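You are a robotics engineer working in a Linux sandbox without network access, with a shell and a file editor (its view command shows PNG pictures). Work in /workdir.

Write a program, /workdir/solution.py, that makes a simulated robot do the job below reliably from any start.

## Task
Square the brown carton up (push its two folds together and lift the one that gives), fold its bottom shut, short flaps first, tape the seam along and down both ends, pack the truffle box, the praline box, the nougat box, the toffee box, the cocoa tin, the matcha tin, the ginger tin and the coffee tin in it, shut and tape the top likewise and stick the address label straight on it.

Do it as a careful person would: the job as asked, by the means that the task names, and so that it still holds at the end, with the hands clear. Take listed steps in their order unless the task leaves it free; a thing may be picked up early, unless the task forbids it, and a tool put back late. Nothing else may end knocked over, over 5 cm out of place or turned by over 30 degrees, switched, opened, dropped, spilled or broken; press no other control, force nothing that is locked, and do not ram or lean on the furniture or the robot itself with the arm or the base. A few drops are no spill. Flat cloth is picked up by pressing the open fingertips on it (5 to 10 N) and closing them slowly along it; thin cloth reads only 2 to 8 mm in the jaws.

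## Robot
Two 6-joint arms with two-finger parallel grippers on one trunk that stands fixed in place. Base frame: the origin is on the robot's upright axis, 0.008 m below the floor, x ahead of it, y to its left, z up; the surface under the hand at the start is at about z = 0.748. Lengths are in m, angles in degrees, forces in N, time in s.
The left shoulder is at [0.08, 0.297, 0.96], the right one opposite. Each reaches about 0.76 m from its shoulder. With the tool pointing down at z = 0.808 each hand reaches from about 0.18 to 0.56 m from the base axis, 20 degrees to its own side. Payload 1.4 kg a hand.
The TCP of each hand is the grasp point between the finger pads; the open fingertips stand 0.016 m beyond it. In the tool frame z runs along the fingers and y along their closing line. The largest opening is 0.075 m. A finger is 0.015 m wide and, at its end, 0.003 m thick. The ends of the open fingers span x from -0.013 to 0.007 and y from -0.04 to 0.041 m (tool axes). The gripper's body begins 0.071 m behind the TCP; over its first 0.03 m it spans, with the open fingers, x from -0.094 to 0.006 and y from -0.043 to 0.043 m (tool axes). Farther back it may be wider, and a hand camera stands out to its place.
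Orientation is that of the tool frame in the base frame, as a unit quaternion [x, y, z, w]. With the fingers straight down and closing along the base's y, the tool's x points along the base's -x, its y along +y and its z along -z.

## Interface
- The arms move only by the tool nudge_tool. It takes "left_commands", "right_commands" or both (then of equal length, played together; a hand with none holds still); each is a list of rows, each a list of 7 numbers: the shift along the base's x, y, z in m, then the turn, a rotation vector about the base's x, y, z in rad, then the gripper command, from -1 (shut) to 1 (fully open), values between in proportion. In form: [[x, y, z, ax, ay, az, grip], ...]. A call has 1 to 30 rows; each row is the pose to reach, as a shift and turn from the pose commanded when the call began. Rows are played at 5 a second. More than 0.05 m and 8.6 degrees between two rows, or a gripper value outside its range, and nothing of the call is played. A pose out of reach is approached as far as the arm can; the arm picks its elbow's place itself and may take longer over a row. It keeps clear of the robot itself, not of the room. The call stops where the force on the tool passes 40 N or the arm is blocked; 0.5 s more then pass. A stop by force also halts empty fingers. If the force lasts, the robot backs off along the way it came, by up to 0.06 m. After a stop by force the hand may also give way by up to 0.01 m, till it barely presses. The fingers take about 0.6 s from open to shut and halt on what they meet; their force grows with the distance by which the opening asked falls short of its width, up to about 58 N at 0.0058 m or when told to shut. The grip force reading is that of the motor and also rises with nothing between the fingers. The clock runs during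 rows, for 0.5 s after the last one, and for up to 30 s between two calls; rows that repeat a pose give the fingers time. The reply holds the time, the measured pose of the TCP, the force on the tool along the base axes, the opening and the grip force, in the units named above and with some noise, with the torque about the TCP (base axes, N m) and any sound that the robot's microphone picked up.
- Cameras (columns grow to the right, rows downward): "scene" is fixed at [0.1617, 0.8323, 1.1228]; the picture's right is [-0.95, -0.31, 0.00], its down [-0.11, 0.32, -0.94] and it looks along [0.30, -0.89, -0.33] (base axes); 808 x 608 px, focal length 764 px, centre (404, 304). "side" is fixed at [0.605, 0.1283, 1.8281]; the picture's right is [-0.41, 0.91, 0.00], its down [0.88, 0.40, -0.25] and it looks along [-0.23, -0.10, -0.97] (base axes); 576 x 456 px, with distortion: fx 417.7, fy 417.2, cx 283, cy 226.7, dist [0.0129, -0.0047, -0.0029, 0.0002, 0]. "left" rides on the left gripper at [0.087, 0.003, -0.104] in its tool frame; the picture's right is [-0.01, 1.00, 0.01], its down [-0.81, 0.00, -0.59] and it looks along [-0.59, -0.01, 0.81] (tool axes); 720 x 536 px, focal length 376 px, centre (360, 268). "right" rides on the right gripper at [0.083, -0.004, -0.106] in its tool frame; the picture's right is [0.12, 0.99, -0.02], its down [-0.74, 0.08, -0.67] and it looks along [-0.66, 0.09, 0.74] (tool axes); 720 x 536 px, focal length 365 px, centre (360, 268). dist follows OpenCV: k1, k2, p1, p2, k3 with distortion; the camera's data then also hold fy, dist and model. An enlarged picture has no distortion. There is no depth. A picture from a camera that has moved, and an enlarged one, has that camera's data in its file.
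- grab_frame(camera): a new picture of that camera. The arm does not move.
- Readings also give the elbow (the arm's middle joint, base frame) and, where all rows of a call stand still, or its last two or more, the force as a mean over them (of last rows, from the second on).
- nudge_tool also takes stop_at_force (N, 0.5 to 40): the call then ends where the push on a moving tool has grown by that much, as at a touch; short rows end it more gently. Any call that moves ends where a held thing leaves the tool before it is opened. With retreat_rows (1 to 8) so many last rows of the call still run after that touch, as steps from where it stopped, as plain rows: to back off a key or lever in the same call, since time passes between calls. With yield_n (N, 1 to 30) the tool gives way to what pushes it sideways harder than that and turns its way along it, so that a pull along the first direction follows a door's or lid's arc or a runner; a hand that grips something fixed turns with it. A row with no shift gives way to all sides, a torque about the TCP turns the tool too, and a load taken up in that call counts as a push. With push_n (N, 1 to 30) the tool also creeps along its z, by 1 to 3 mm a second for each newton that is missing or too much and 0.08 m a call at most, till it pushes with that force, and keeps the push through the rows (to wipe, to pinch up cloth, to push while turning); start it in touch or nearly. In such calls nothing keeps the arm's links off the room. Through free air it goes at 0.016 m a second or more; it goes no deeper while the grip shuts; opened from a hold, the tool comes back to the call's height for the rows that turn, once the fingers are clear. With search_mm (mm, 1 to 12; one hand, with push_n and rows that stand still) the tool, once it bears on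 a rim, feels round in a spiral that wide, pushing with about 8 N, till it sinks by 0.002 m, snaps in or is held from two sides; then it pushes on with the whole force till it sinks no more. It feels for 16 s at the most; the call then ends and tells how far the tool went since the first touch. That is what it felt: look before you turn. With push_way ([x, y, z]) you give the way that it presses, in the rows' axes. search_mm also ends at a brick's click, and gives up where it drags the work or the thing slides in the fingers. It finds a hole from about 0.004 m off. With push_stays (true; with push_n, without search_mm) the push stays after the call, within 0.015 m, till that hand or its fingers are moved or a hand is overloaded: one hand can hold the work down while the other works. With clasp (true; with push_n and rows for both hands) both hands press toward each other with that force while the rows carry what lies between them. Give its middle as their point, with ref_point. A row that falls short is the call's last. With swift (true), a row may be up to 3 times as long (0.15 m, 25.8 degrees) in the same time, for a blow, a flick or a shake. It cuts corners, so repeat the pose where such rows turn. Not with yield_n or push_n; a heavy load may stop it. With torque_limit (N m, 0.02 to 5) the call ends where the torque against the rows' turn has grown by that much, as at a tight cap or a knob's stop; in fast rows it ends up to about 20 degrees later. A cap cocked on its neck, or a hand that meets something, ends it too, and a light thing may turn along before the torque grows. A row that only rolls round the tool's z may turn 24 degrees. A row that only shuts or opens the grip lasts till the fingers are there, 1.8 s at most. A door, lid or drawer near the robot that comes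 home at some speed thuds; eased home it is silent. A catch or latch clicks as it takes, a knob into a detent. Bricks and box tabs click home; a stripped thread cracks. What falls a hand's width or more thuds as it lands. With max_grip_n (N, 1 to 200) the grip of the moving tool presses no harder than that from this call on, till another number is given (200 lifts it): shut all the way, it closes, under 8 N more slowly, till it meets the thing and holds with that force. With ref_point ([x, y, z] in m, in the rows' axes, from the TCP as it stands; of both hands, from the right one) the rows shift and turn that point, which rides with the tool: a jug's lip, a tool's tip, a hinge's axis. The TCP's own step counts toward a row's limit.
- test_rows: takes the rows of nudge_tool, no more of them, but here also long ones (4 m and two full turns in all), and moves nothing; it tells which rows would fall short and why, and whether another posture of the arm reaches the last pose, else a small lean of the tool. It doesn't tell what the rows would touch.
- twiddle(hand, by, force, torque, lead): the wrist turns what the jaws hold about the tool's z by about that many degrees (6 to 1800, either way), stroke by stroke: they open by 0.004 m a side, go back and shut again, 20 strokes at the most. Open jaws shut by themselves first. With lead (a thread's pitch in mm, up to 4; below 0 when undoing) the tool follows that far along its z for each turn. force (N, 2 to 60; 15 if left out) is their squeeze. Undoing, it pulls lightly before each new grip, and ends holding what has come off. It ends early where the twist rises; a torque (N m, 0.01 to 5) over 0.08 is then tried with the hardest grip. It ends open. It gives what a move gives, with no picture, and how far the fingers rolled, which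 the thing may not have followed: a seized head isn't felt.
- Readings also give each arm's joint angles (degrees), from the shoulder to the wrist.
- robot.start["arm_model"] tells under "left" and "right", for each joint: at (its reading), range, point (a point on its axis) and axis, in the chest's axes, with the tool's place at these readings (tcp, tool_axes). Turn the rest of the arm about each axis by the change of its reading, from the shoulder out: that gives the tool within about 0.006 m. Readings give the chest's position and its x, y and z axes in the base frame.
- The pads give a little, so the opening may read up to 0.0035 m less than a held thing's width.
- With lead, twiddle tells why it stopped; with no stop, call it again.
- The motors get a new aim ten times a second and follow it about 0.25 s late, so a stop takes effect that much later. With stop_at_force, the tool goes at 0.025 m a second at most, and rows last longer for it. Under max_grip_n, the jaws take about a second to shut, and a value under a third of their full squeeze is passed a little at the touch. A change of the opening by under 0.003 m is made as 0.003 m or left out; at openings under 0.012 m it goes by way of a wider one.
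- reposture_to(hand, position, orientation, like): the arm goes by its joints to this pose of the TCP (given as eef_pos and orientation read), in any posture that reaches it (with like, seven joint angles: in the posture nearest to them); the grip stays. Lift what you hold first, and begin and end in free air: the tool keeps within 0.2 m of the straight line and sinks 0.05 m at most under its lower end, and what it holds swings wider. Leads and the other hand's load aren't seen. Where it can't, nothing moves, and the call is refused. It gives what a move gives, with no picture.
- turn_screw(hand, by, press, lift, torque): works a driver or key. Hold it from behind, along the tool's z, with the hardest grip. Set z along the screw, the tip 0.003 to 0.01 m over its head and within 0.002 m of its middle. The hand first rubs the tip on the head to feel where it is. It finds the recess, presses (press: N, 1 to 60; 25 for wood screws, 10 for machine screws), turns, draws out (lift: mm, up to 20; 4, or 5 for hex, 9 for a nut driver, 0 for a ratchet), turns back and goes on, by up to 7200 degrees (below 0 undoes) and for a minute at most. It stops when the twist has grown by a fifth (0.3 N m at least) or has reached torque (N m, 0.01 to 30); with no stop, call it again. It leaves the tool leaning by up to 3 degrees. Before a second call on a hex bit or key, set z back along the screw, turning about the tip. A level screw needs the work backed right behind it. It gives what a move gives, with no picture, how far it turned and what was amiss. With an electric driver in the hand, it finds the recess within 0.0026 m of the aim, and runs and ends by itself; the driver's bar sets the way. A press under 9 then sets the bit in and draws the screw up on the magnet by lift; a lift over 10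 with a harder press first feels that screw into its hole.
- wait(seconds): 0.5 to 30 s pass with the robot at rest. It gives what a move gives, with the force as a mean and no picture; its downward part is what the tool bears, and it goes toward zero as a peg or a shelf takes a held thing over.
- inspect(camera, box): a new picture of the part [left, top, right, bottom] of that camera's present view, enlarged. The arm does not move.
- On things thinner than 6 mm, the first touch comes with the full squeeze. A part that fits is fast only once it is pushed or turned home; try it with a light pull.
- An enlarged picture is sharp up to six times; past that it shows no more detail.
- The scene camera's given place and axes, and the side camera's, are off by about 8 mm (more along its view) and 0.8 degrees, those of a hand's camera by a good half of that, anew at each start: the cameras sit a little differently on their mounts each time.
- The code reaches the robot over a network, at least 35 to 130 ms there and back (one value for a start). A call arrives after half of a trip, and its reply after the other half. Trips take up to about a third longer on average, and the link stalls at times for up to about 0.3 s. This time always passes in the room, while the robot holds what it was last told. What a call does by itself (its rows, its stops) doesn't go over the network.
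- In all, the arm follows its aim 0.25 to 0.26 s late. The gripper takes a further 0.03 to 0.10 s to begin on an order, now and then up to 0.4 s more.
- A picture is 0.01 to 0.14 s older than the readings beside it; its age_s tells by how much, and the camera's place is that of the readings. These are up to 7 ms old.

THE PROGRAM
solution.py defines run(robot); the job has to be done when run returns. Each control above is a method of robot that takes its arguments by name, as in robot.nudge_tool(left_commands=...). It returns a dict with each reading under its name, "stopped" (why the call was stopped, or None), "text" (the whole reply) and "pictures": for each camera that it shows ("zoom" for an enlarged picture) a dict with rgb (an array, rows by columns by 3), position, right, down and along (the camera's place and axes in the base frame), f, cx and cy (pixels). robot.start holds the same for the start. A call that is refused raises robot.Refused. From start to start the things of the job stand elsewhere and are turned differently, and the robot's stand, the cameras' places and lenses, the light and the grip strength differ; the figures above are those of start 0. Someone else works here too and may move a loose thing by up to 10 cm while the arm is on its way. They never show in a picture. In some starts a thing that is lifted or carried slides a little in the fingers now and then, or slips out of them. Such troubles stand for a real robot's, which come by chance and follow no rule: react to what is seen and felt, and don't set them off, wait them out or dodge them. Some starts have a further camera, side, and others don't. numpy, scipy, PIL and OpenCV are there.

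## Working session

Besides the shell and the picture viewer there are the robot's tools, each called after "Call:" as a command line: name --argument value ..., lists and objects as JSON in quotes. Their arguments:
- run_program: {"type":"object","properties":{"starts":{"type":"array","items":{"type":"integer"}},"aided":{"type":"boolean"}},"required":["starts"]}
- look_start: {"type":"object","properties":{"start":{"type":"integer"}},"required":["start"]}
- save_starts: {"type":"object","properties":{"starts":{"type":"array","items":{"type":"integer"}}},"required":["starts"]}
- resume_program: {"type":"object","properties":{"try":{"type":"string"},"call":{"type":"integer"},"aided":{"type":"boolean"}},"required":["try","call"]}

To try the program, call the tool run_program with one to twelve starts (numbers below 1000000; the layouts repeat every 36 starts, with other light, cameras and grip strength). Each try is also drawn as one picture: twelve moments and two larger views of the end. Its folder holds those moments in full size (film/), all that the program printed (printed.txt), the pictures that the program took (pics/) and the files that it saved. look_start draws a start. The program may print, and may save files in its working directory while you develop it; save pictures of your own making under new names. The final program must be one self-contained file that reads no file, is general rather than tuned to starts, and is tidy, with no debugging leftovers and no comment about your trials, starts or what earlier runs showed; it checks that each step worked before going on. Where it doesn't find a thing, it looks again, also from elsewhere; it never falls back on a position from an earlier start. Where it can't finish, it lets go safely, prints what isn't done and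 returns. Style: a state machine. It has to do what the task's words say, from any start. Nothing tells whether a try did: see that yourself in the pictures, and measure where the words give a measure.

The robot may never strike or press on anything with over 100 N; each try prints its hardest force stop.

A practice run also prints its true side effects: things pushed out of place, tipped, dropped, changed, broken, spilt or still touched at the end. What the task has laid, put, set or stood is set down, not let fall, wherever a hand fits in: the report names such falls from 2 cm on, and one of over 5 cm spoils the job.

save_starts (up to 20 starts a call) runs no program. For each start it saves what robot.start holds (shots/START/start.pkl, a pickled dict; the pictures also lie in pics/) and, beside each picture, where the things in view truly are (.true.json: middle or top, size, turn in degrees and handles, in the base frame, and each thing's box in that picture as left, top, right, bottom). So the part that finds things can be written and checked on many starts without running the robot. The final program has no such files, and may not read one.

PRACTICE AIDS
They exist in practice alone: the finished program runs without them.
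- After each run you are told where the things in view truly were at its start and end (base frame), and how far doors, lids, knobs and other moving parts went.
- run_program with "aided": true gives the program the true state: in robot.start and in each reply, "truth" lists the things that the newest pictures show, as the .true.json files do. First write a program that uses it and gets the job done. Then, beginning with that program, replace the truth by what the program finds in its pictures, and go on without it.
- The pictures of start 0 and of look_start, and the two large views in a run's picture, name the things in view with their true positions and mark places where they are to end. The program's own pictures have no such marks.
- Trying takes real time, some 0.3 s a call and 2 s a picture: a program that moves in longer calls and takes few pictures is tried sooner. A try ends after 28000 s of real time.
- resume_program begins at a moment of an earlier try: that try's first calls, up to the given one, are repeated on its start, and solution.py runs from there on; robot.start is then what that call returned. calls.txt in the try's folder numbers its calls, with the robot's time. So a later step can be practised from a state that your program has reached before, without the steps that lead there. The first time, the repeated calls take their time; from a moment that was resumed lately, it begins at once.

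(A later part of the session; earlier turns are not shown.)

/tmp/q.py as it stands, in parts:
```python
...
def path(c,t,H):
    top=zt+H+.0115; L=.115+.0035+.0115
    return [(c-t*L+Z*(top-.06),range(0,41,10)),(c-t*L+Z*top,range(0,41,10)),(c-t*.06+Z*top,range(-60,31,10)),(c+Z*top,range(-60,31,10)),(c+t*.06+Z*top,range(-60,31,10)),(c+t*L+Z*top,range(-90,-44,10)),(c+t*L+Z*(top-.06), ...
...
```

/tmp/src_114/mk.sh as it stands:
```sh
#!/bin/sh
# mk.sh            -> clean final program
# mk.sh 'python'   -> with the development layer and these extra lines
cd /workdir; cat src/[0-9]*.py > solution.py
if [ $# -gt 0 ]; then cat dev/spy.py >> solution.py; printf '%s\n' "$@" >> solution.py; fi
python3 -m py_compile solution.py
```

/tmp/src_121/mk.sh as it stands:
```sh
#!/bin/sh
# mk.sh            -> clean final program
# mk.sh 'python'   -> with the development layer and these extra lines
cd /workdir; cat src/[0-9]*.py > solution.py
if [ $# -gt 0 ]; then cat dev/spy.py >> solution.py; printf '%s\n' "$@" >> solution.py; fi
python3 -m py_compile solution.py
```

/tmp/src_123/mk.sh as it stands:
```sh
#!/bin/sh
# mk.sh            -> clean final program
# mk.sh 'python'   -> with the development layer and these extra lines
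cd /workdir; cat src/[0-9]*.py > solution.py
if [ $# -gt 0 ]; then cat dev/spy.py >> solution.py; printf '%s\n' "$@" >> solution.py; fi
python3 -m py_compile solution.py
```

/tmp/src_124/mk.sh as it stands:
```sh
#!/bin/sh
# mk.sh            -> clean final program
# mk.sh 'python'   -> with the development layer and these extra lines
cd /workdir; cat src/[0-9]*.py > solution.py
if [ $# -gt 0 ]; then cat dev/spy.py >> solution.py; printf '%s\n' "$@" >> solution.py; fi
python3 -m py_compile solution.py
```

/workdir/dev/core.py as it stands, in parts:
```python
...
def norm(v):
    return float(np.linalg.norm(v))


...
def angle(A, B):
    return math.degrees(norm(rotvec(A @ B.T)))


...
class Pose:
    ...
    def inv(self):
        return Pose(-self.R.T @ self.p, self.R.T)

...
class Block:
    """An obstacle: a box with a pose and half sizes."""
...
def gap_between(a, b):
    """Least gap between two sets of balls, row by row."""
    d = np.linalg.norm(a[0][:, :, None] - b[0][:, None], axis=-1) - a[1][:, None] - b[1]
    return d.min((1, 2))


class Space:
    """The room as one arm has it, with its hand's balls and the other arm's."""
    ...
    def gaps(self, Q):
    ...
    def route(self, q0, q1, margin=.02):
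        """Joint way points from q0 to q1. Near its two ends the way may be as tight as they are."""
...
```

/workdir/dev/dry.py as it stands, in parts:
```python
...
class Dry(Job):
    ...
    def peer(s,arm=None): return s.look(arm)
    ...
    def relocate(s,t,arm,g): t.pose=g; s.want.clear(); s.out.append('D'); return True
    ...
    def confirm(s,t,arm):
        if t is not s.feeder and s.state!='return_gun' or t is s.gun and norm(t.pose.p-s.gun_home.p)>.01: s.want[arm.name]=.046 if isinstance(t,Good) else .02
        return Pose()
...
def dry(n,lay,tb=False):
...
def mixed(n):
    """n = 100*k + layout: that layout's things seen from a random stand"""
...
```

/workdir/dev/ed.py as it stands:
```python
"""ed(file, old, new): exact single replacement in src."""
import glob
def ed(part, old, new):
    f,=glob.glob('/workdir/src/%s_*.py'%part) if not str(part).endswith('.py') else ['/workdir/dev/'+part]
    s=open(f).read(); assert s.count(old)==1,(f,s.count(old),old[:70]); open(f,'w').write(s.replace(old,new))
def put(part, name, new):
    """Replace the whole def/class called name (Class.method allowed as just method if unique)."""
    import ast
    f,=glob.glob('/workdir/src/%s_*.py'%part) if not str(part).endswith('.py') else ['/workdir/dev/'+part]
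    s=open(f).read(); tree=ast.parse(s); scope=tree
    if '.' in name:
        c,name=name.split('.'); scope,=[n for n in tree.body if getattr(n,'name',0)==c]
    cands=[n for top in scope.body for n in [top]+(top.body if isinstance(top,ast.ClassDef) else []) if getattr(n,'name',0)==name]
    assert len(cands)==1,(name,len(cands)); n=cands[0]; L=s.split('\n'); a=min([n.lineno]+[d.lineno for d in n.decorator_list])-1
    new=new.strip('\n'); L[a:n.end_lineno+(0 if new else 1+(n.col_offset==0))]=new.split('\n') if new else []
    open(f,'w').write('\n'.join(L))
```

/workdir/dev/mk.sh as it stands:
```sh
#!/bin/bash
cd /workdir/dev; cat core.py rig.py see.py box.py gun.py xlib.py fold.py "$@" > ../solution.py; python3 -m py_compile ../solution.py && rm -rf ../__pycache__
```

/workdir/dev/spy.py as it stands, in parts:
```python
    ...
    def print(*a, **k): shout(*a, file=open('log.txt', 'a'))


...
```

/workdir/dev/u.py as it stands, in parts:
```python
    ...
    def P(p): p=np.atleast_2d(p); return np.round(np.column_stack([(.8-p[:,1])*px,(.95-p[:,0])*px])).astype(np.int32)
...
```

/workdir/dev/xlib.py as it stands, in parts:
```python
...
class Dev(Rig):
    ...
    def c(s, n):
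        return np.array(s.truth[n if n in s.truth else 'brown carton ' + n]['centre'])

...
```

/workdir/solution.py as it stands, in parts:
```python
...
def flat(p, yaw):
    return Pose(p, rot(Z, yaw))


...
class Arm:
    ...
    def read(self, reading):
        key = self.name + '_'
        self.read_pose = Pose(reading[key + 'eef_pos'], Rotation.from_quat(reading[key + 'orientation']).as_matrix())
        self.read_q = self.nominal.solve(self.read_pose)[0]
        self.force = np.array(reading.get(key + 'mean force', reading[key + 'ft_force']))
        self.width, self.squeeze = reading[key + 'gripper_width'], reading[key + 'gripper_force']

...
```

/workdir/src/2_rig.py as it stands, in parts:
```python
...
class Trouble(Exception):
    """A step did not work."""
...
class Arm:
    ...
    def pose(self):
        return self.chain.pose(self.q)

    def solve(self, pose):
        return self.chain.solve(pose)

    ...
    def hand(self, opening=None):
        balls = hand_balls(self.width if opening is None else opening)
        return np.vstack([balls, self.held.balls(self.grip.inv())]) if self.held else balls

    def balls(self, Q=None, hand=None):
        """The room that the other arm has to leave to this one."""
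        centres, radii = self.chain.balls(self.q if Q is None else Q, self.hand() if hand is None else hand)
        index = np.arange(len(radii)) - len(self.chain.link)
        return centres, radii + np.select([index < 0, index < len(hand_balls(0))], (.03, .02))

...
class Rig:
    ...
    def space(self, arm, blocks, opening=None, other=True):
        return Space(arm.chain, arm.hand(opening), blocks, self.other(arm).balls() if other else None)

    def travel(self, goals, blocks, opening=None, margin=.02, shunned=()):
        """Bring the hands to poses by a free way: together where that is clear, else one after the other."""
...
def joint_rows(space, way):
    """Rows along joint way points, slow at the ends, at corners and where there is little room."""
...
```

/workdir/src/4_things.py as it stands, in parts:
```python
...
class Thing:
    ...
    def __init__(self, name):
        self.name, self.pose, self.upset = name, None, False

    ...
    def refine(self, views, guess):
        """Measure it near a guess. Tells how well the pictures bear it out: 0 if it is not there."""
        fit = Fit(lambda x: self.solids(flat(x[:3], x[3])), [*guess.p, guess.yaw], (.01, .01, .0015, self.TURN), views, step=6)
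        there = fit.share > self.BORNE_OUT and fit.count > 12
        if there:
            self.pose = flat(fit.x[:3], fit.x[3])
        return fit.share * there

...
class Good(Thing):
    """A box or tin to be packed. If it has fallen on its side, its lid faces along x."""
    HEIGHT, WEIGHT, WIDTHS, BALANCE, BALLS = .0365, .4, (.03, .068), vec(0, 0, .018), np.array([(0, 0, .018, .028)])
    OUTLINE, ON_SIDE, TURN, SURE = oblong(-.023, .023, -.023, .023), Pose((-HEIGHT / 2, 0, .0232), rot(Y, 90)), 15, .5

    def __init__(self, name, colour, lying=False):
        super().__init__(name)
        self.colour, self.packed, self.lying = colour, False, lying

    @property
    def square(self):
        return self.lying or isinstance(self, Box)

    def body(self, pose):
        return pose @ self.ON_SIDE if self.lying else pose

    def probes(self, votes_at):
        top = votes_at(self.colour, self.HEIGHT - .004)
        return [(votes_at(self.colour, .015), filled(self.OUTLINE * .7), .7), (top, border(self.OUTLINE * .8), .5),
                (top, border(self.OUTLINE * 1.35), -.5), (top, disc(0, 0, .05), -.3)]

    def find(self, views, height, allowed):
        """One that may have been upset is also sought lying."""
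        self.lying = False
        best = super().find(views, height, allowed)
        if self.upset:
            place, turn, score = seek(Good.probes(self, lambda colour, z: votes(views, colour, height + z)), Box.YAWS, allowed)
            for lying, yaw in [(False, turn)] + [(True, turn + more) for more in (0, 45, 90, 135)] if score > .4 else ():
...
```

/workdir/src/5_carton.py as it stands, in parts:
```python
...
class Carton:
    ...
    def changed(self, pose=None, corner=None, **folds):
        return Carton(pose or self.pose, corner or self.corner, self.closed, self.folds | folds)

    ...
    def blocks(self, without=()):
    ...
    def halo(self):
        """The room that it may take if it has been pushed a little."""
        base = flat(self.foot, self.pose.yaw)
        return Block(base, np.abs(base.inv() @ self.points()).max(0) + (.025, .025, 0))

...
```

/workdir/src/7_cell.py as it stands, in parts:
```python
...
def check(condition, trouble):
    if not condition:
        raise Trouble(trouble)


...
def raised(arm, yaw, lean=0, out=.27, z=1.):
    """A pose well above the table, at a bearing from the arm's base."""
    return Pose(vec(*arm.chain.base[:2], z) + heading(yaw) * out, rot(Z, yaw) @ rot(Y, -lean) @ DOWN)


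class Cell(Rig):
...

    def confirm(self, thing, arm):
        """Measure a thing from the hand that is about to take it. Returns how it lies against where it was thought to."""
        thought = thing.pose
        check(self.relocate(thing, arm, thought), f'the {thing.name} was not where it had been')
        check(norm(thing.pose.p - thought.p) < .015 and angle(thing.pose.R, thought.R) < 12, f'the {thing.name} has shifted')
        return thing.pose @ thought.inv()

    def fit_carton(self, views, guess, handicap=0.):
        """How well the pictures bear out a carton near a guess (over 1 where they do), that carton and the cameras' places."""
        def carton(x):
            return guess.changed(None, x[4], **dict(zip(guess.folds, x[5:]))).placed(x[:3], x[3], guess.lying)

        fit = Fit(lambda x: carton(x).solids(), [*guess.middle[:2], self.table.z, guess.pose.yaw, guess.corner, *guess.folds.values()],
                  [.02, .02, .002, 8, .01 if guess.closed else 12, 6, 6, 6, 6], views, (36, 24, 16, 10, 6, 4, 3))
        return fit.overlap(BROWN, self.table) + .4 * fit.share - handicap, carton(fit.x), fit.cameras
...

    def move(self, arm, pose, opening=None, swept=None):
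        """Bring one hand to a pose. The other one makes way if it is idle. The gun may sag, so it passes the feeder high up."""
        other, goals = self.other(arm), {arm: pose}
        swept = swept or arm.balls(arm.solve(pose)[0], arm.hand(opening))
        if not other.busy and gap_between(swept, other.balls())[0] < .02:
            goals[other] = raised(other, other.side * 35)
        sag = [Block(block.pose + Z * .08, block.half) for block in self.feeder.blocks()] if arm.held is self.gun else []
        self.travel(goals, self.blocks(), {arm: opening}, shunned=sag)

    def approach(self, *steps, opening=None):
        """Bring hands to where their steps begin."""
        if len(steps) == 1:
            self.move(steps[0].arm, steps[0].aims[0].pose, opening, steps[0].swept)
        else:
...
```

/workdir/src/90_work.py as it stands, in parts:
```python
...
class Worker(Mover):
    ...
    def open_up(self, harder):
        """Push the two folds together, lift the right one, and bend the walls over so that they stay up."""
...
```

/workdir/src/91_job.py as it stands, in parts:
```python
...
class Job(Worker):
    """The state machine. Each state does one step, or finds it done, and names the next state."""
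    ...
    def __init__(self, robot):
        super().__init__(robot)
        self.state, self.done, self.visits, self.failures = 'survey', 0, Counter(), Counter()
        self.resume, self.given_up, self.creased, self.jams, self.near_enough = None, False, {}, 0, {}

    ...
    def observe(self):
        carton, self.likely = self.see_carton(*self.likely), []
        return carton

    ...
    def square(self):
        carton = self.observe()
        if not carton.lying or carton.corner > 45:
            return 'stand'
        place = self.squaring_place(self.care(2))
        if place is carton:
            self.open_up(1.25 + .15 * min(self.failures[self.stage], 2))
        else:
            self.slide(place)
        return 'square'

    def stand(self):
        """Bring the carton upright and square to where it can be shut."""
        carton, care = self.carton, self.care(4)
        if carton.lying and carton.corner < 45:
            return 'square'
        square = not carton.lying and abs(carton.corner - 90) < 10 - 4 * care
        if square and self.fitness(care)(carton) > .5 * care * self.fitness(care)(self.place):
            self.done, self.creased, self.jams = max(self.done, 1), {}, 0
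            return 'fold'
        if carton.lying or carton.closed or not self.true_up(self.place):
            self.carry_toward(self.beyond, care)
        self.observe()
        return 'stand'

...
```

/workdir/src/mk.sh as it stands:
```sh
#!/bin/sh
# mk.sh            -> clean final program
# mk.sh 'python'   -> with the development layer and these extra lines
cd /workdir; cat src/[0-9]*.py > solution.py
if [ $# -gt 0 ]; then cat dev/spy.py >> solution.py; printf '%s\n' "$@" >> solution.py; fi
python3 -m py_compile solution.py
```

```bash
cd /workdir && cp -r src dev/keep/src_139 && dev/q <<'EOF'
from ed import *
ed(4, "self.name, self.pose, self.upset = name, None, False", "self.name, self.pose, self.upset, self.vouched = name, None, False, False")
put(7, 'Cell.confirm', '''    def confirm(self, thing, arm):
        """Measure a thing from the hand that is about to take it. Returns how it lies against where it was thought to.

        If the hand cannot make it out but a search finds it in its place, that is trusted the next time.
        """
        thought, vouched, thing.vouched = thing.pose, thing.vouched, False
        if vouched:
            thing.refine([self.peer(arm)], thought)
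        elif not self.relocate(thing, arm, thought):
            thing.vouched = norm(thing.pose.p - thought.p) < .015
            raise Trouble(f'the {thing.name} was not seen where it had been')
        check(norm(thing.pose.p - thought.p) < .015 and angle(thing.pose.R, thought.R) < 12, f'the {thing.name} has shifted')
        return thing.pose @ thought.inv()
''')
ed(91, "self.resume, self.given_up, self.creased, self.jams, self.near_enough = None, False, {}, 0, {}",
       "self.resume, self.given_up, self.openings, self.creased, self.jams, self.near_enough = None, False, 0, {}, 0, {}")
ed(91, '''    def square(self):
        carton = self.observe()
        if not carton.lying or carton.corner > 45:
            return 'stand'
''', '''    @property
    def slumped(self):
        """Whether the lying carton leans too far to be stood up. If that keeps failing, a smaller lean counts."""
        stuck = self.failures['stand', 0, 0] > self.openings + self.failures['square', 0, 0]
        return self.carton.lying and self.carton.corner < (58 if stuck else 45)

    def square(self):
        carton = self.observe()
        if not self.slumped:
            return 'stand'
''')
ed(91, '''            self.open_up(1.25 + .15 * min(self.failures[self.stage], 2))
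''', '''            self.open_up(1.25 + .15 * min(self.failures[self.stage], 2))
            self.openings += 1
''')
ed(91, '''        if carton.lying and carton.corner < 45:
            return 'square'
''', '''        if self.slumped:
            return 'square'
''')
EOF
diff -r src dev/keep/src_139; cat dev/dr.sh; sed -n 1,200p dev/dry.py; grep -n "def confirm(" -A14 dev/spy.py; grep -n "def __init__" -A3 src/4_things.py
```

```text
diff -r src/4_things.py dev/keep/src_139/4_things.py
36c36
<         self.name, self.pose, self.upset, self.vouched = name, None, False, False
---
>         self.name, self.pose, self.upset = name, None, False
diff -r src/7_cell.py dev/keep/src_139/7_cell.py
191,200c191,193
<         """Measure a thing from the hand that is about to take it. Returns how it lies against where it was thought to.
< 
<         If the hand cannot make it out but a search finds it in its place, that is trusted the next time.
<         """
<         thought, vouched, thing.vouched = thing.pose, thing.vouched, False
<         if vouched:
<             thing.refine([self.peer(arm)], thought)
<         elif not self.relocate(thing, arm, thought):
<             thing.vouched = norm(thing.pose.p - thought.p) < .015
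<             raise Trouble(f'the {thing.name} was not seen where it had been')
---
>         """Measure a thing from the hand that is about to take it. Returns how it lies against where it was thought to."""
>         thought = thing.pose
>         check(self.relocate(thing, arm, thought), f'the {thing.name} was not where it had been')
diff -r src/91_job.py dev/keep/src_139/91_job.py
14c14
<         self.resume, self.given_up, self.openings, self.creased, self.jams, self.near_enough = None, False, 0, {}, 0, {}
---
>         self.resume, self.given_up, self.creased, self.jams, self.near_enough = None, False, {}, 0, {}
85,90d84
<     @property
<     def slumped(self):
<         """Whether the lying carton leans too far to be stood up. If that keeps failing, a smaller lean counts."""
<         stuck = self.failures['stand', 0, 0] > self.openings + self.failures['square', 0, 0]
<         return self.carton.lying and self.carton.corner < (58 if stuck else 45)
< 
93c87
<         if not self.slumped:
---
>         if not carton.lying or carton.corner > 45:
98d91
<             self.openings += 1
106c99
<         if self.slumped:
---
>         if carton.lying and carton.corner < 45:
#!/bin/bash
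cd /workdir/dev; a=(); b=(); i=0; for n in ${@:-1 2 4 7 9 10 11 13 14 15 16 17}; do if ((i++%2)); then a+=($n); else b+=($n); fi; done
: > /tmp/d1.txt; ([ ${#a[@]} -gt 0 ] && timeout 550 python3 dry.py ${a[@]} > /tmp/d1.txt 2>&1 &  timeout 550 python3 dry.py ${b[@]} > /tmp/d2.txt 2>&1; wait); cat /tmp/d1.txt /tmp/d2.txt | sed -E 's/ [a-z_]*:(1.0|0.[6-9])(\/[0-9]s)?//g; s/0\././g' | cut -c1-420
"""Dry run: ideal robot, beliefs are true."""
from u import *
import u, traceback
class Fake:
    class Refused(Exception): pass
    def __init__(s,n):
        s.start=dict(start_of(n)); s.t=0
        s.P={h:Pose(s.start[h+'_eef_pos'],Rotation.from_quat(s.start[h+'_orientation']).as_matrix()) for h in ('left','right')}; s.w={h:.075 for h in s.P}
    def nudge_tool(s,**k):
        r=dict(stopped=None,text='heard: rip')
        for h in s.P:
            if h+'_commands' in k:
                c=k[h+'_commands'][-1]; n=len(k[h+'_commands'])
                s.P[h]=Pose(s.P[h].p+c[:3],expm(c[3:6])@s.P[h].R); s.w[h]=(c[6]+1)/2*.075
            r.update({h+'_eef_pos':s.P[h].p,h+'_orientation':Rotation.from_matrix(s.P[h].R).as_quat(),h+'_ft_force':np.zeros(3),h+'_gripper_width':max(s.w[h],s.job.want.get(h,0)),h+'_gripper_force':0})
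        s.t+=n*.2+.7
        return r
STIFFNESS[:]=1e6; VERBOSE=[0]
Label.refine=lambda s,v,g: setattr(s,"pose",g) or True
class Dry(Job):
    def __init__(s,n,lay):
        s.want={}; f=Fake(n); f.job=s; super().__init__(f); s.lay=lay; s.out=[]
    def calibrate(s):
        L=s.lay; s.table=Table.__new__(Table); s.table.pose=flat(*L['table']); s.table.z=L['carton'][2]
        s.carton=Carton(corner=2).placed(L['carton'][:3],L['carton'][3],True); return [],(18 if abs(s.table.pose.yaw)>20 else 50)
    def adjust(s,*a): pass
    def peer(s,arm=None): return s.look(arm)
    def find(s,t,views,*a): t.pose=flat((*s.lay[t.name.replace('tape ','').replace('label ','')][0][:2],s.table.z),s.lay[t.name.replace('tape ','').replace('label ','')][1]); return True
    def relocate(s,t,arm,g): t.pose=g; s.want.clear(); s.out.append('D'); return True
    def bare_spots(s): return 0
    def review_goods(s): list(s.tour(s.left,np.mean([g.pose.p for g in s.waiting()],0)))
    def look(s,arm=None):
        s.robot.t+=2; v=View.__new__(View); v.doubt=0; v.given=v.pose=Pose(); v.glares=False; v.hide_behind=lambda k:0; return v
    def fit_carton(s,views,guess,*a): return (1.3 if guess is s.carton else .5),guess,{v:Pose() for v in views}
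    def confirm(s,t,arm):
        if t is not s.feeder and s.state!='return_gun' or t is s.gun and norm(t.pose.p-s.gun_home.p)>.01: s.want[arm.name]=.046 if isinstance(t,Good) else .02
        return Pose()
    def tow_gun(s,shift):
        s.out.append('TOW'+mm(shift[:2])); super().tow_gun(shift); s.want.clear()
    def release(s,arm,o): s.want.pop(arm.name,0); super().release(arm,o)
    def approach(s,*steps,**k):
        s.low=min([s.low]+[st.merit for st in steps]); super().approach(*steps,**k)
    def shift_good(s,g,*a):
        p=g.pose.p; super().shift_good(g,*a); s.out.append('g'+(g.name[:3]+mm(p[:2])+mm(g.pose.p[:2]))*VERBOSE[0])
    def park_good(s,g,*a):
        p=g.pose.p; r=super().park_good(g,*a); s.out+=['PARK'+g.name[:3]+mm(p[:2])+mm(g.pose.p[:2])]*bool(r); return r
    def turn_gun(s,*a): super().turn_gun(*a); s.out.append('GUN%d(%.2f,%.2f,%.0f)'%(s.gun_turned,*s.gun.pose.p[:2],s.gun.pose.yaw))
    def slide(s,g): super().slide(g); s.out.append('S(%.2f,%.2f,%.0f)'%(*g.foot[:2],g.pose.yaw))
    def see_roller(s): return Z
    def carry_toward(s,*t): super().carry_toward(*t); s.out.append('C(%.2f,%.2f,%.0f)'%(*s.carton.pose.p[:2],s.carton.pose.yaw))
def dry(n,lay,tb=False):
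    j=Dry(n%100,lay); t0=time.time(); last=None
    try:
        while j.state:
            if j.state!=last: j.low=1; t1=time.time(); last=j.state; k=0
            j.state=getattr(j,j.state)(); k+=1
            check(k<25,'loop')
            if j.state!=last: j.out.append('%s:%.1f'%(last,j.low)+('/%.0fs'%(time.time()-t1) if time.time()-t1>3 else ''))
        r='ok'
    except Trouble as e:
        r='FAIL %s: %s @%s'%(j.state,e,[f.name for f in traceback.extract_tb(e.__traceback__)][2:-1])
    print(n,r,'cpu %.0f sim %.0f'%(time.time()-t0,j.robot.t),' '.join(j.out),flush=True)
    return j
LAY=pickle.load(open('/workdir/dev/layouts.pkl','rb'))
def mixed(n):
    """n = 100*k + layout: that layout's things seen from a random stand"""
    if n<100: return LAY[n]
    r=np.random.default_rng(n); L=LAY[n%100]; T=flat(*L['table']); z=L['table'][0][2]
    yaw=r.uniform(-7,7) if n<5000 else r.uniform(-35,25)
    stand=flat((r.uniform(-.33,-.17),r.uniform(-.69,-.5),-z),-yaw); M=stand.inv()@T.inv()
    out={k:((M@flat(*v)).p,(M@flat(*v)).yaw) for k,v in L.items() if k!='carton'}
    c=M@flat(L['carton'][:3],L['carton'][3]); out['carton']=np.r_[c.p,c.yaw]
    return out
if __name__=='__main__':
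    for n in map(int,sys.argv[1:]) if sys.argv[1:] else LAY: dry(n,mixed(n))
120:    def confirm(s, thing, arm):
121-        try: return super().confirm(thing, arm)
122-        finally: s.compare(thing, .004)
123-
124-    def fit_carton(s, views, guess, *a, **k):
125-        r = super().fit_carton(views, guess, *a, **k)
126-        open('fits.pkl', 'ab').write(dumps(([v.name for v in views], guess, s.table.z, s.G, s.truth, s.state)))
127-        s.fitted = max(getattr(s, 'fitted', (0, 0, 0)), (s.n, *r[:2]), key=lambda k: k[:2])
128-        return r
129-
130-    def seen(s, tag):
131-        _, share, c = s.fitted
132-        print('  #%d %s %.2f %s y%.0f %s c%.0f f%s | %s' % (s.n, tag, share, mm(c.middle - Z * s.table.z), c.pose.yaw, 'LY' if c.lying else 'UP', c.corner,
133-                                                          '/'.join('%.0f' % f for f in c.folds.values()), s.carton_truth()))
134-
9:    def __init__(self, views, height):
10-        dark, w = votes(views, DARK, height), self.WIDTH
11-        edges = [np.vstack([line((-d, 0), (-d, -w)), line((0, d), (.25, d)), line((0, -w - d), (.25, -w - d))]) for d in (.01, -.01)]
12-        place, yaw, self.score = seek([(dark, edges[0], 1), (dark, edges[1], -1)], range(-45, 46))
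--
35:    def __init__(self, name):
36-        self.name, self.pose, self.upset, self.vouched = name, None, False, False
37-
38-    def find(self, views, height, allowed):
--
60:    def __init__(self, name, colour, lying=False):
61-        super().__init__(name)
62-        self.colour, self.packed, self.lying = colour, False, lying
63-
```

```bash
cd /workdir && dev/q <<'EOF'
from ed import *
put(7, 'Cell.move', '''    def move(self, arm, pose, opening=None, swept=None):
        """Bring one hand to a pose. The other one makes way if it is idle.

        The gun passes high over the feeder, since it may sag, and over flaps that may have sprung up.
        """
        other, goals = self.other(arm), {arm: pose}
        swept = swept or arm.balls(arm.solve(pose)[0], arm.hand(opening))
        if not other.busy and gap_between(swept, other.balls())[0] < .02:
            goals[other] = raised(other, other.side * 35)
        shunned = [*(Block(block.pose + Z * .08, block.half) for block in self.feeder.blocks()),
                   *(block for carton in self.likely for block in carton.blocks())] if arm.held is self.gun else []
        self.travel(goals, self.blocks(), {arm: opening}, shunned=shunned)
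''')
EOF
src/mk.sh; sed -n 55,79p src/5_carton.py
cat > /tmp/tb.py <<'EOF'
import sys; sys.path.insert(0,'/workdir/dev')
from dry import *
orig=Job.lay_gun
def lay(s,pose):
    if s.likely and s.state=='tape':
        arm=s.right; goal=pose@arm.grip+Z*.045; q1=arm.solve(goal)[0]; sp=s.space(arm,s.blocks(),None)
        sag=[Block(b.pose+Z*.08,b.half) for b in s.feeder.blocks()]
        up=s.carton.changed(front=45,back=45)
        spu=Space(arm.chain,sp.hand,up.blocks())
        for name,sh in (('old',sag),('new',sag+[b for c in s.likely for b in c.blocks()]),('halo',sag+[c.halo() for c in s.likely])):
            t=time.time(); way=sp.route(arm.q,q1,.02,sh); t=time.time()-t
            Q=np.array(joint_rows(sp,way)); P=[arm.chain.pose(q)@arm.grip.inv() for q in Q]
            print('   ',name,'n',len(way),'rows',len(Q),'tilt %.0f->%.0f'%(math.degrees(math.acos(P[0].R[2,2])),max(math.degrees(math.acos(min(p.R[2,2],1))) for p in P)),'roll %.0f'%max(abs(math.degrees(math.asin(p.R[2,1]))) for p in P),'z %.3f %.3f'%(P[0].p[2],max(p.p[2] for p in P)),'gap %.3f %.3f'%(spu.gaps(Q)[0],spu.gaps(Q).min()),'%.1fs'%t,[round(f) for f in s.likely[0].folds.values()])
    orig(s,pose)
Job.lay_gun=lay
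for n in map(int,sys.argv[1:]): dry(n,mixed(n))
EOF
cd dev; (python3 /tmp/tb.py 1 6 > /tmp/t1.txt 2>&1 & python3 /tmp/tb.py 12 4 > /tmp/t2.txt 2>&1; wait); cat /tmp/t1.txt /tmp/t2.txt | cut -c1-150
```

```text
    def hinge(self, side):
        """Frame on the middle of a flap's hinge, x out of the wall, and half the hinge's length."""
        across, sign = heading(self.corner), 1 if side in ('right', 'back') else -1
        if side in SIDES:
            return self.pose @ flat(sign * across * SHORT / 2, sign * 90), LONG / 2
        return self.pose @ flat(vec(sign * LONG / 2, 0, -BOARD), self.corner - sign * 90), SHORT / 2

    def flap(self, side, fold):
        """Frame on the middle of the hinge: z toward the flap's free edge, x out of its outer face."""
        return self.hinge(side)[0] @ Pose(R=rot(Y, -fold))

    def blocks(self, without=()):
        blocks = []
        for side, fold in self.folds.items():
            hinge, half = self.hinge(side)
            blocks.append(Block(hinge @ Pose((BOARD / 2, 0, -self.depth / 2)), (BOARD / 2, half, self.depth / 2)))
            if side not in without:
                blocks.append(Block(self.flap(side, fold) @ Pose((BOARD / 2, 0, FLAP / 2)), (BOARD / 2, half, FLAP / 2)))
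        return blocks

    def halo(self):
        """The room that it may take if it has been pushed a little."""
        base = flat(self.foot, self.pose.yaw)
        return Block(base, np.abs(base.inv() @ self.points()).max(0) + (.025, .025, 0))

    old n 9 rows 60 tilt 90->91 roll 49 z 1.079 1.079 gap 0.030 0.020 0.3s [93, 93, 45, 45]
    new n 9 rows 60 tilt 90->91 roll 49 z 1.079 1.079 gap 0.030 0.020 0.3s [93, 93, 45, 45]
    halo n 8 rows 51 tilt 92->105 roll 48 z 1.096 1.163 gap 0.025 0.025 0.3s [93, 93, 45, 45]
    old n 10 rows 59 tilt 90->91 roll 51 z 1.007 1.007 gap 0.030 0.007 0.3s [93, 93, 45, 45]
    new n 8 rows 56 tilt 92->111 roll 37 z 1.021 1.134 gap 0.027 0.027 0.3s [93, 93, 45, 45]
    halo n 9 rows 59 tilt 92->111 roll 37 z 1.021 1.135 gap 0.027 0.027 0.2s [93, 93, 45, 45]
1 ok cpu 38 sim 1663 survey:1.0 g g g D g GUN1(0.37,-0.67,28) g prepare:0.1/15s square:0.7 C(0.44,-0.14,-46) stand:0.7 fold:0.7/3s tape:0.7 check_tape
    old n 6 rows 45 tilt 90->90 roll 49 z 1.076 1.076 gap 0.026 0.020 0.3s [93, 93, 45, 45]
    new n 6 rows 44 tilt 92->108 roll 38 z 1.088 1.190 gap 0.021 0.020 0.3s [93, 93, 45, 45]
    halo n 7 rows 50 tilt 92->108 roll 37 z 1.089 1.181 gap 0.021 0.021 0.3s [93, 93, 45, 45]
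    old n 8 rows 49 tilt 90->90 roll 52 z 1.000 1.000 gap 0.029 -0.008 0.2s [93, 93, 45, 45]
    new n 9 rows 55 tilt 92->108 roll 38 z 1.014 1.112 gap 0.023 0.021 0.2s [93, 93, 45, 45]
    halo n 12 rows 59 tilt 92->110 roll 37 z 1.014 1.125 gap 0.026 0.026 0.2s [93, 93, 45, 45]
6 ok cpu 26 sim 1624 survey:1.0 g g GUN1(0.47,-0.62,28) prepare:0.7/6s square:1.0 C(0.43,-0.13,-46) stand:0.7 fold:0.7 tape:0.7 check_tape:1.0 g g gat
    old n 8 rows 48 tilt 90->93 roll 39 z 1.087 1.099 gap 0.021 0.010 0.3s [93, 93, 45, 45]
    new n 8 rows 49 tilt 92->107 roll 40 z 1.098 1.192 gap 0.021 0.021 0.3s [93, 93, 45, 45]
    halo n 8 rows 51 tilt 92->107 roll 37 z 1.096 1.178 gap 0.024 0.024 0.3s [93, 93, 45, 45]
    old n 6 rows 50 tilt 90->90 roll 54 z 1.007 1.007 gap 0.030 0.015 0.3s [93, 93, 45, 45]
    new n 9 rows 54 tilt 92->106 roll 38 z 1.021 1.113 gap 0.026 0.022 0.2s [93, 93, 45, 45]
    halo n 9 rows 53 tilt 92->103 roll 38 z 1.024 1.100 gap 0.026 0.024 0.3s [93, 93, 45, 45]
12 ok cpu 36 sim 1641 survey:1.0 g g GUN1(0.47,-0.62,20) prepare:0.9/12s square:1.0 S(0.46,-0.01,-83) C(0.41,-0.02,-83) C(0.43,-0.13,-46) stand:0.5 fo
    old n 7 rows 52 tilt 92->101 roll 37 z 1.097 1.136 gap 0.019 -0.021 0.2s [93, 93, 45, 45]
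    new n 8 rows 55 tilt 92->108 roll 37 z 1.097 1.191 gap 0.024 0.022 0.3s [93, 93, 45, 45]
    halo n 9 rows 60 tilt 92->110 roll 37 z 1.099 1.219 gap 0.021 0.021 0.2s [93, 93, 45, 45]
    old n 8 rows 51 tilt 90->90 roll 45 z 1.011 1.011 gap 0.028 -0.030 0.2s [93, 93, 45, 45]
    new n 6 rows 54 tilt 92->106 roll 37 z 1.023 1.125 gap 0.029 0.021 0.3s [93, 93, 45, 45]
    halo n 12 rows 63 tilt 92->106 roll 37 z 1.023 1.108 gap 0.029 0.011 0.3s [93, 93, 45, 45]
4 ok cpu 34 sim 1706 survey:1.0 g g g g g GUN1(0.25,-0.60,4) prepare:0.9/10s square:0.9 S(0.43,0.11,-69) C(0.38,0.09,-69) C(0.42,-0.13,-46) stand:0.4 
```

```bash
cd /workdir && src/mk.sh && python3 -m pyflakes solution.py 2>&1 | head; python3 -c "import ast;ast.parse(open('solution.py').read())"; wc solution.py; grep -n -i "spy\|truth\|open(\|pickle\|UNTIL\|TODO\|debug\|layout\|run [0-9]\|start [0-9]" solution.py | head; grep -n "print(" solution.py; head -30 solution.py; cp solution.py dev/keep/solution_140.py; rm -rf dev/keep/src_140; cp -r src dev/keep/src_140; ps aux | grep "dry" | grep -v grep | wc -l
python3 - <<'EOF'
import sys; sys.path.insert(0,'/workdir')
import solution as S, numpy as np
class C(S.Cell):
    def __init__(s): s.log=[]
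    def peer(s,arm=None): return None
    def search(s,t,a,p): s.log.append('search'); t.pose=t.pose+S.X*s.d
class T(S.Thing):
    ok=0
    def refine(s,v,g): return s.ok
for d in (.003,.05):
    c=C(); c.d=d; t=T('x'); t.pose=S.flat((0.4,0,0.7),0)
    for i in range(3):
        try: print(d,i,c.confirm(t,None).p,t.vouched)
        except S.Trouble as e: print(d,i,e,t.vouched)
    t.ok=1; print(c.confirm(t,None).p,t.vouched,c.log)
EOF
```

```text
python3.13: No module named pyflakes
  3188  20810 167767 solution.py
528:        """Make up for friction and load until the tools are where they are aimed."""
869:    """Adjusts a shape's numbers, and each camera within its doubt, until the shape's edges lie on the pictures'."""
3021:            print('The tape is missing in places.')
3092:            print('The label is stuck on askew.')
3172:            print(f'{state}: {trouble}')
3184:        print('Not done: ' + ', '.join(left) + '.' if left else 'The carton is packed, taped and labelled.')
import math
import re
from collections import Counter
from contextlib import suppress
from copy import copy
from functools import cache, cached_property
from itertools import product, takewhile

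import numpy as np
import cv2
from scipy.spatial.transform import Rotation

X, Y, Z = np.eye(3)


# ---------------------------------------------------------------- geometry

def vec(*a):
    return np.array(a, float)


def norm(v):
    return float(np.linalg.norm(v))


def unit(v):
    return np.asarray(v, float) / norm(v)


def sin(deg):
0
0.003 0 the x was not seen where it had been True
0.003 1 [0. 0. 0.] False
0.003 2 the x was not seen where it had been True
[0. 0. 0.] False ['search', 'search']
0.05 0 the x was not seen where it had been False
0.05 1 the x was not seen where it had been False
0.05 2 the x was not seen where it had been False
[0. 0. 0.] False ['search', 'search', 'search']
```

```bash
cd /workdir && cat src/mk.sh; python3 - <<'EOF'
p='/workdir/src/1_core.py'; s=open(p).read()
if not s.startswith('"""'):
    open(p,'w').write('"""Squares a flat carton up, tapes its bottom, packs it, tapes its top and labels it. The state machine is Job, at the end."""\n'+s)
EOF
src/mk.sh && head -3 solution.py && python3 -c "import solution; print(solution.run)" && cp solution.py dev/keep/solution_140.py && cp src/1_core.py dev/keep/src_140/; df -h /workdir | tail -1
```

```text
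#!/bin/sh
# mk.sh            -> clean final program
# mk.sh 'python'   -> with the development layer and these extra lines
cd /workdir; cat src/[0-9]*.py > solution.py
if [ $# -gt 0 ]; then cat dev/spy.py >> solution.py; printf '%s\n' "$@" >> solution.py; fi
python3 -m py_compile solution.py
"""Squares a flat carton up, tapes its bottom, packs it, tapes its top and labels it. The state machine is Job, at the end."""
import math
import re
<function run at 0x7f0b8e18f600>
/dev/vda        252G   34G   48G  41% /
```

Call:
run_program --starts '[959,648,649,650,651,652,653,654,655,656,657,658]' --aided false

```text
start 959: the simulator could not run this start; take another

start 648: the simulator could not run this start; take another

start 649: the simulator could not run this start; take another

start 650: the simulator could not run this start; take another

start 651: the simulator could not run this start; take another

start 652: the simulator could not run this start; take another

start 653: the simulator could not run this start; take another

start 654: the simulator could not run this start; take another

start 655: the simulator could not run this start; take another

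start 656: the simulator could not run this start; take another

start 657: the simulator could not run this start; take another

start 658: the simulator could not run this start; take another
```

```bash
cd /workdir; ls -lt | head -12; ls -dt runs/* tries/* 2>/dev/null | head -5; df -h /workdir /tmp | tail -2; free -g; uptime; ps aux --sort=-%cpu | head -6 | cut -c1-180; cmp solution.py dev/keep/solution_140.py && echo same
```

```text
total 212
drwxr-xr-x   2 agent agent   4096 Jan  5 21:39 __pycache__
-rw-r--r--   1 agent agent 167894 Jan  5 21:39 solution.py
drwxr-xr-x 319 agent agent  12288 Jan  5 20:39 runs
drwxr-xr-x   2 agent agent   4096 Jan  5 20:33 src
drwxr-xr-x   4 agent agent   4096 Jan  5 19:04 dev
drwxr-xr-x 144 agent agent   4096 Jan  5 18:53 shots
drwxr-xr-x   2 agent agent   4096 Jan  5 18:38 pics
drwxr-xr-x   3 agent agent   4096 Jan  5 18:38 start0
runs/139_start815
runs/139_start923
runs/139_start851
runs/139_start59
runs/139_start913
/dev/vda        252G   34G   48G  41% /
/dev/vda        252G   34G   48G  41% /
               total        used        free      shared  buff/cache   available
Mem:               3           0           3           0           0           3
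Swap:              0           0           0
 21:43:18 up  3:04,  0 users,  load average: 0.00, 0.26, 0.65
USER       PID %CPU %MEM    VSZ   RSS TTY      STAT START   TIME COMMAND
root         1  1.2  0.3  65404 13136 ?        S<Ll 18:38   2:20 /process_api --firecracker-init --addr 0.0.0.0:2024 --max-ws-buffer-size 32768 --block-local-connections --log-vsoc
root       406  0.4  0.0      0     0 ?        I    18:38   0:54 [kdamond.0]
root     12789  0.0  0.0      0     0 ?        I    20:49   0:03 [kworker/1:2-virtio_vsock]
root        15  0.0  0.0      0     0 ?        I    18:38   0:02 [rcu_preempt]
same
```

Call:
run_program --starts '[995,660,661,662,663,664,665,666,667,668,669,670]' --aided false

```text
start 995: the program ran to its end; ended at 2026 s after 1182 calls; force stops 0; side effects: none; picture: runs/141_start995/film.png
truly, at the start (base frame, m): brown carton middle [0.325, -0.17, 0.741], turned -127.0 degrees; truffle box middle [0.712, 0.026, 0.757], turned 81.0 degrees; brown carton inside top [0.289, -0.143, 0.823], turned -127.0 degrees; praline box middle [0.51, -0.202, 0.757], turned 93.0 degrees; nougat box middle [0.625, 0.035, 0.757], turned 25.0 degrees; toffee box middle [0.46, 0.103, 0.757], turned -140.0 degrees; cocoa tin middle [0.524, 0.174, 0.758], turned -158.0 degrees; matcha tin middle [0.589, -0.178, 0.758], turned -147.0 degrees; ginger tin middle [0.507, -0.068, 0.758], turned 133.0 degrees; coffee tin middle [0.421, 0.164, 0.758], turned -91.0 degrees; address label middle [0.033, -0.586, 0.814], turned -128.0 degrees; brown carton front top flap middle [0.399, -0.224, 0.741], turned to 0.0 degrees (shut 90.0, open 0.0); brown carton back top flap middle [0.303, -0.352, 0.75], turned to 0.0 degrees (shut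 90.0, open 0.0); brown carton left top flap middle [0.416, -0.193, 0.748], turned to 0.0 degrees (shut 90.0, open 0.0); brown carton back wall middle [0.23, -0.298, 0.75], turned to 178.0 degrees (shut 90.0, open 0.0); brown carton left wall middle [0.346, -0.141, 0.748], turned to 2.0 degrees (shut 90.0, open 0.0)
truly, at the end (base frame, m): brown carton middle [0.491, -0.086, 0.792], turned -87.0 degrees; truffle box middle [0.465, -0.112, 0.763], turned -86.0 degrees; brown carton inside top [0.41, -0.09, 0.747], turned -87.0 degrees; praline box middle [0.354, -0.113, 0.763], turned 93.0 degrees; nougat box middle [0.352, -0.051, 0.764], turned 179.0 degrees; toffee box middle [0.459, -0.045, 0.764], turned 18.0 degrees; cocoa tin middle [0.451, -0.086, 0.8], turned 69.0 degrees; matcha tin middle [0.368, -0.09, 0.8], turned -103.0 degrees; ginger tin middle [0.409, -0.066, 0.764], turned -134.0 degrees; coffee tin middle [0.409, -0.115, 0.763], turned -176.0 degrees; address label middle [0.37, -0.096, 0.844], turned 3.0 degrees; red tape gun middle [0.116, -0.469, 0.768], turned -22.0 degrees; carton leaflet middle [0.571, -0.47, 0.872], turned -128.0 degrees; brown carton right wall middle [0.416, -0.21, 0.792], turned to 87.6 degrees (shut 90.0, open 0.0); label feeder middle [0.058, -0.606, 0.777], turned -128.0 degrees; brown carton back top flap middle [0.369, -0.099, 0.842], turned to 90.2 degrees (shut 90.0, open 0.0)
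truly, parts that move: brown carton front top flap turns from 90 (shut) to 0 (open) degrees: 0 at the start, -12.7 to 90.3 on the way, 90.2 at the end; brown carton back top flap turns from 90 (shut) to 0 (open) degrees: 0 at the start, -1.5 to 90.3 on the way, 90.2 at the end; brown carton left top flap turns from 90 (shut) to 0 (open) degrees: 0 at the start, -0.6 to 133.1 on the way, 89.9 at the end; brown carton back wall turns from 90 (shut) to 0 (open) degrees: 178 at the start, 86 to 178 on the way, 92.4 at the end; brown carton left wall turns from 90 (shut) to 0 (open) degrees: 2 at the start, 2 to 125.7 on the way, 87.6 at the end; brown carton left bottom flap turns from 90 (shut) to 0 (open) degrees: 0 at the start, -0.1 to 156.5 on the way, 89.7 at the end; brown carton front bottom flap turns from 90 (shut) to 0 (open) degrees: 0 at the start, -0.3 to 90.3 on the way, 90 at the end; brown carton back bottom flap turns from 90 (shut) to 0 (open) degrees: 0 at the start, -13.9 to 90.4 on the way, 90 at the end
The carton is packed, taped and labelled.

start 660: the program ran to its end; ended at 1846 s after 1105 calls; force stops 0; side effects: none; picture: runs/141_start660/film.png
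truly, at the start (base frame, m): brown carton middle [0.379, 0.053, 0.742], turned -83.0 degrees; truffle box middle [0.455, 0.445, 0.759], turned -166.0 degrees; brown carton inside top [0.335, 0.047, 0.824], turned -83.0 degrees; praline box middle [0.591, 0.024, 0.759], turned -43.0 degrees; nougat box middle [0.401, 0.324, 0.759], turned -133.0 degrees; toffee box middle [0.54, 0.26, 0.759], turned 123.0 degrees; cocoa tin middle [0.328, 0.31, 0.759], turned -127.0 degrees; matcha tin middle [0.279, 0.258, 0.759], turned -133.0 degrees; ginger tin middle [0.392, 0.237, 0.759], turned -34.0 degrees; coffee tin middle [0.254, 0.455, 0.759], turned -88.0 degrees; address label middle [0.4, -0.512, 0.816], turned -47.0 degrees; brown carton left bottom flap middle [0.288, 0.077, 0.749], turned to 0.0 degrees (shut 90.0, open 0.0); brown carton front bottom flap middle [0.288, 0.042, 0.742], turned to 0.0 degrees (shut 90.0, open 0.0); brown carton left wall middle [0.375, 0.088, 0.749], turned to 2.0 degrees (shut 90.0, open 0.0); brown carton back bottom flap middle [0.307, -0.117, 0.752], turned to 0.0 degrees (shut 90.0, open 0.0); brown carton back wall middle [0.398, -0.106, 0.752], turned to 178.0 degrees (shut 90.0, open 0.0)
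truly, at the end (base frame, m): brown carton middle [0.536, -0.039, 0.793], turned -43.0 degrees; truffle box middle [0.427, -0.127, 0.765], turned -43.0 degrees; brown carton inside top [0.481, -0.099, 0.749], turned -43.0 degrees; praline box middle [0.464, -0.161, 0.765], turned -133.0 degrees; nougat box middle [0.54, -0.076, 0.765], turned 137.0 degrees; toffee box middle [0.503, -0.043, 0.764], turned -133.0 degrees; cocoa tin middle [0.517, -0.074, 0.801], turned 161.0 degrees; matcha tin middle [0.467, -0.084, 0.765], turned -47.0 degrees; ginger tin middle [0.461, -0.135, 0.801], turned 85.0 degrees; coffee tin middle [0.504, -0.117, 0.765], turned 169.0 degrees; address label middle [0.45, -0.134, 0.846], turned 47.0 degrees; label feeder middle [0.424, -0.489, 0.778], turned -47.0 degrees; red tape gun middle [0.474, -0.302, 0.77], turned -25.0 degrees; brown carton back wall middle [0.43, -0.163, 0.793], turned to 92.4 degrees (shut 90.0, open 0.0); brown carton back top flap middle [0.458, -0.133, 0.844], turned to 90.3 degrees (shut 90.0, open 0.0); brown carton right top flap middle [0.538, -0.154, 0.835], turned to 96.6 degrees (shut 90.0, open 0.0)
truly, parts that move: brown carton left bottom flap turns from 90 (shut) to 0 (open) degrees: 0 at the start, 0 to 158 on the way, 89.7 at the end; brown carton front bottom flap turns from 90 (shut) to 0 (open) degrees: 0 at the start, 0 to 90.3 on the way, 90 at the end; brown carton left wall turns from 90 (shut) to 0 (open) degrees: 2 at the start, 2 to 135 on the way, 87.6 at the end; brown carton back bottom flap turns from 90 (shut) to 0 (open) degrees: 0 at the start, -12.9 to 90.4 on the way, 90 at the end; brown carton back wall turns from 90 (shut) to 0 (open) degrees: 178 at the start, 86.1 to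 178 on the way, 92.4 at the end; brown carton back top flap turns from 90 (shut) to 0 (open) degrees: 0 at the start, -9.3 to 90.5 on the way, 90.3 at the end; brown carton right bottom flap turns from 90 (shut) to 0 (open) degrees: -0 at the start, -0 to 156.3 on the way, 89.7 at the end; brown carton right wall turns from 90 (shut) to 0 (open) degrees: 2 at the start, 2 to 129.2 on the way, 87.6 at the end
prepare: something lies where the praline box is to go
square: the folds did not give
stand: the praline box slipped from the jaws
pack: the cocoa tin slipped from the jaws
The carton is packed, taped and labelled.

start 661: the program ran to its end; ended at 1859 s after 1153 calls; force stops 0; side effects: none; picture: runs/141_start661/film.png
truly, at the start (base frame, m): brown carton middle [0.472, 0.015, 0.739], turned -73.0 degrees; truffle box middle [0.499, 0.23, 0.755], turned -81.0 degrees; brown carton inside top [0.43, 0.002, 0.821], turned -73.0 degrees; praline box middle [0.59, 0.281, 0.755], turned 136.0 degrees; nougat box middle [0.77, 0.293, 0.755], turned -176.0 degrees; toffee box middle [0.419, 0.4, 0.755], turned -65.0 degrees; cocoa tin middle [0.416, 0.32, 0.756], turned 113.0 degrees; matcha tin middle [0.372, 0.225, 0.756], turned 33.0 degrees; ginger tin middle [0.636, 0.39, 0.756], turned -43.0 degrees; coffee tin middle [0.685, 0.083, 0.756], turned -105.0 degrees; address label middle [0.48, -0.481, 0.813], turned -77.0 degrees; brown carton left bottom flap middle [0.378, 0.023, 0.746], turned to 0.0 degrees (shut 90.0, open 0.0); brown carton front bottom flap middle [0.385, -0.011, 0.739], turned to 0.0 degrees (shut 90.0, open 0.0); brown carton back bottom flap middle [0.432, -0.164, 0.749], turned to 0.0 degrees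 (shut 90.0, open 0.0); brown carton left wall middle [0.462, 0.049, 0.746], turned to 2.0 degrees (shut 90.0, open 0.0); brown carton right bottom flap middle [0.446, -0.197, 0.742], turned to -0.0 degrees (shut 90.0, open 0.0)
truly, at the end (base frame, m): brown carton middle [0.536, -0.073, 0.79], turned -43.0 degrees; truffle box middle [0.539, -0.109, 0.761], turned -132.0 degrees; brown carton inside top [0.481, -0.133, 0.745], turned -43.0 degrees; praline box middle [0.462, -0.193, 0.761], turned 48.0 degrees; nougat box middle [0.426, -0.159, 0.762], turned -42.0 degrees; toffee box middle [0.502, -0.075, 0.761], turned 47.0 degrees; cocoa tin middle [0.465, -0.115, 0.762], turned -112.0 degrees; matcha tin middle [0.511, -0.105, 0.798], turned -69.0 degrees; ginger tin middle [0.458, -0.165, 0.798], turned 75.0 degrees; coffee tin middle [0.502, -0.149, 0.762], turned -145.0 degrees; address label middle [0.449, -0.169, 0.842], turned 48.0 degrees; label feeder middle [0.512, -0.474, 0.775], turned -77.0 degrees; brown carton back wall middle [0.43, -0.197, 0.79], turned to 92.4 degrees (shut 90.0, open 0.0); brown carton back top flap middle [0.457, -0.167, 0.84], turned to 90.4 degrees (shut 90.0, open 0.0); red tape gun middle [0.548, -0.325, 0.766], turned 22.0 degrees; brown carton right top flap middle [0.538, -0.188, 0.831], turned to 97.7 degrees (shut 90.0, open 0.0)
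truly, parts that move: brown carton left bottom flap turns from 90 (shut) to 0 (open) degrees: 0 at the start, 0 to 157.1 on the way, 89.7 at the end; brown carton front bottom flap turns from 90 (shut) to 0 (open) degrees: 0 at the start, -1.5 to 90.3 on the way, 90 at the end; brown carton back bottom flap turns from 90 (shut) to 0 (open) degrees: 0 at the start, -16.8 to 90.4 on the way, 90 at the end; brown carton left wall turns from 90 (shut) to 0 (open) degrees: 2 at the start, 2 to 130 on the way, 87.6 at the end; brown carton right bottom flap turns from 90 (shut) to 0 (open) degrees: -0 at the start, -0.5 to 162.9 on the way, 89.8 at the end; brown carton back wall turns from 90 (shut) to 0 (open) degrees: 178 at the start, 85.2 to 178 on the way, 92.4 at the end; brown carton right wall turns from 90 (shut) to 0 (open) degrees: 2 at the start, 2 to 135 on the way, 87.6 at the end; brown carton left top flap turns from 90 (shut) to 0 (open) degrees: 0 at the start, -0.8 to 161.8 on the way, 91.8 at the end
pack: the nougat box has shifted
tape: the tape gun slid in the jaws
The tape is missing in places.
return_gun: the right hand does not reach [ 0.415 -0.701  0.825]
The carton is packed, taped and labelled.

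start 662: the program ran to its end; ended at 1703 s after 1054 calls; force stops 0; side effects: none; picture: runs/141_start662/film.png
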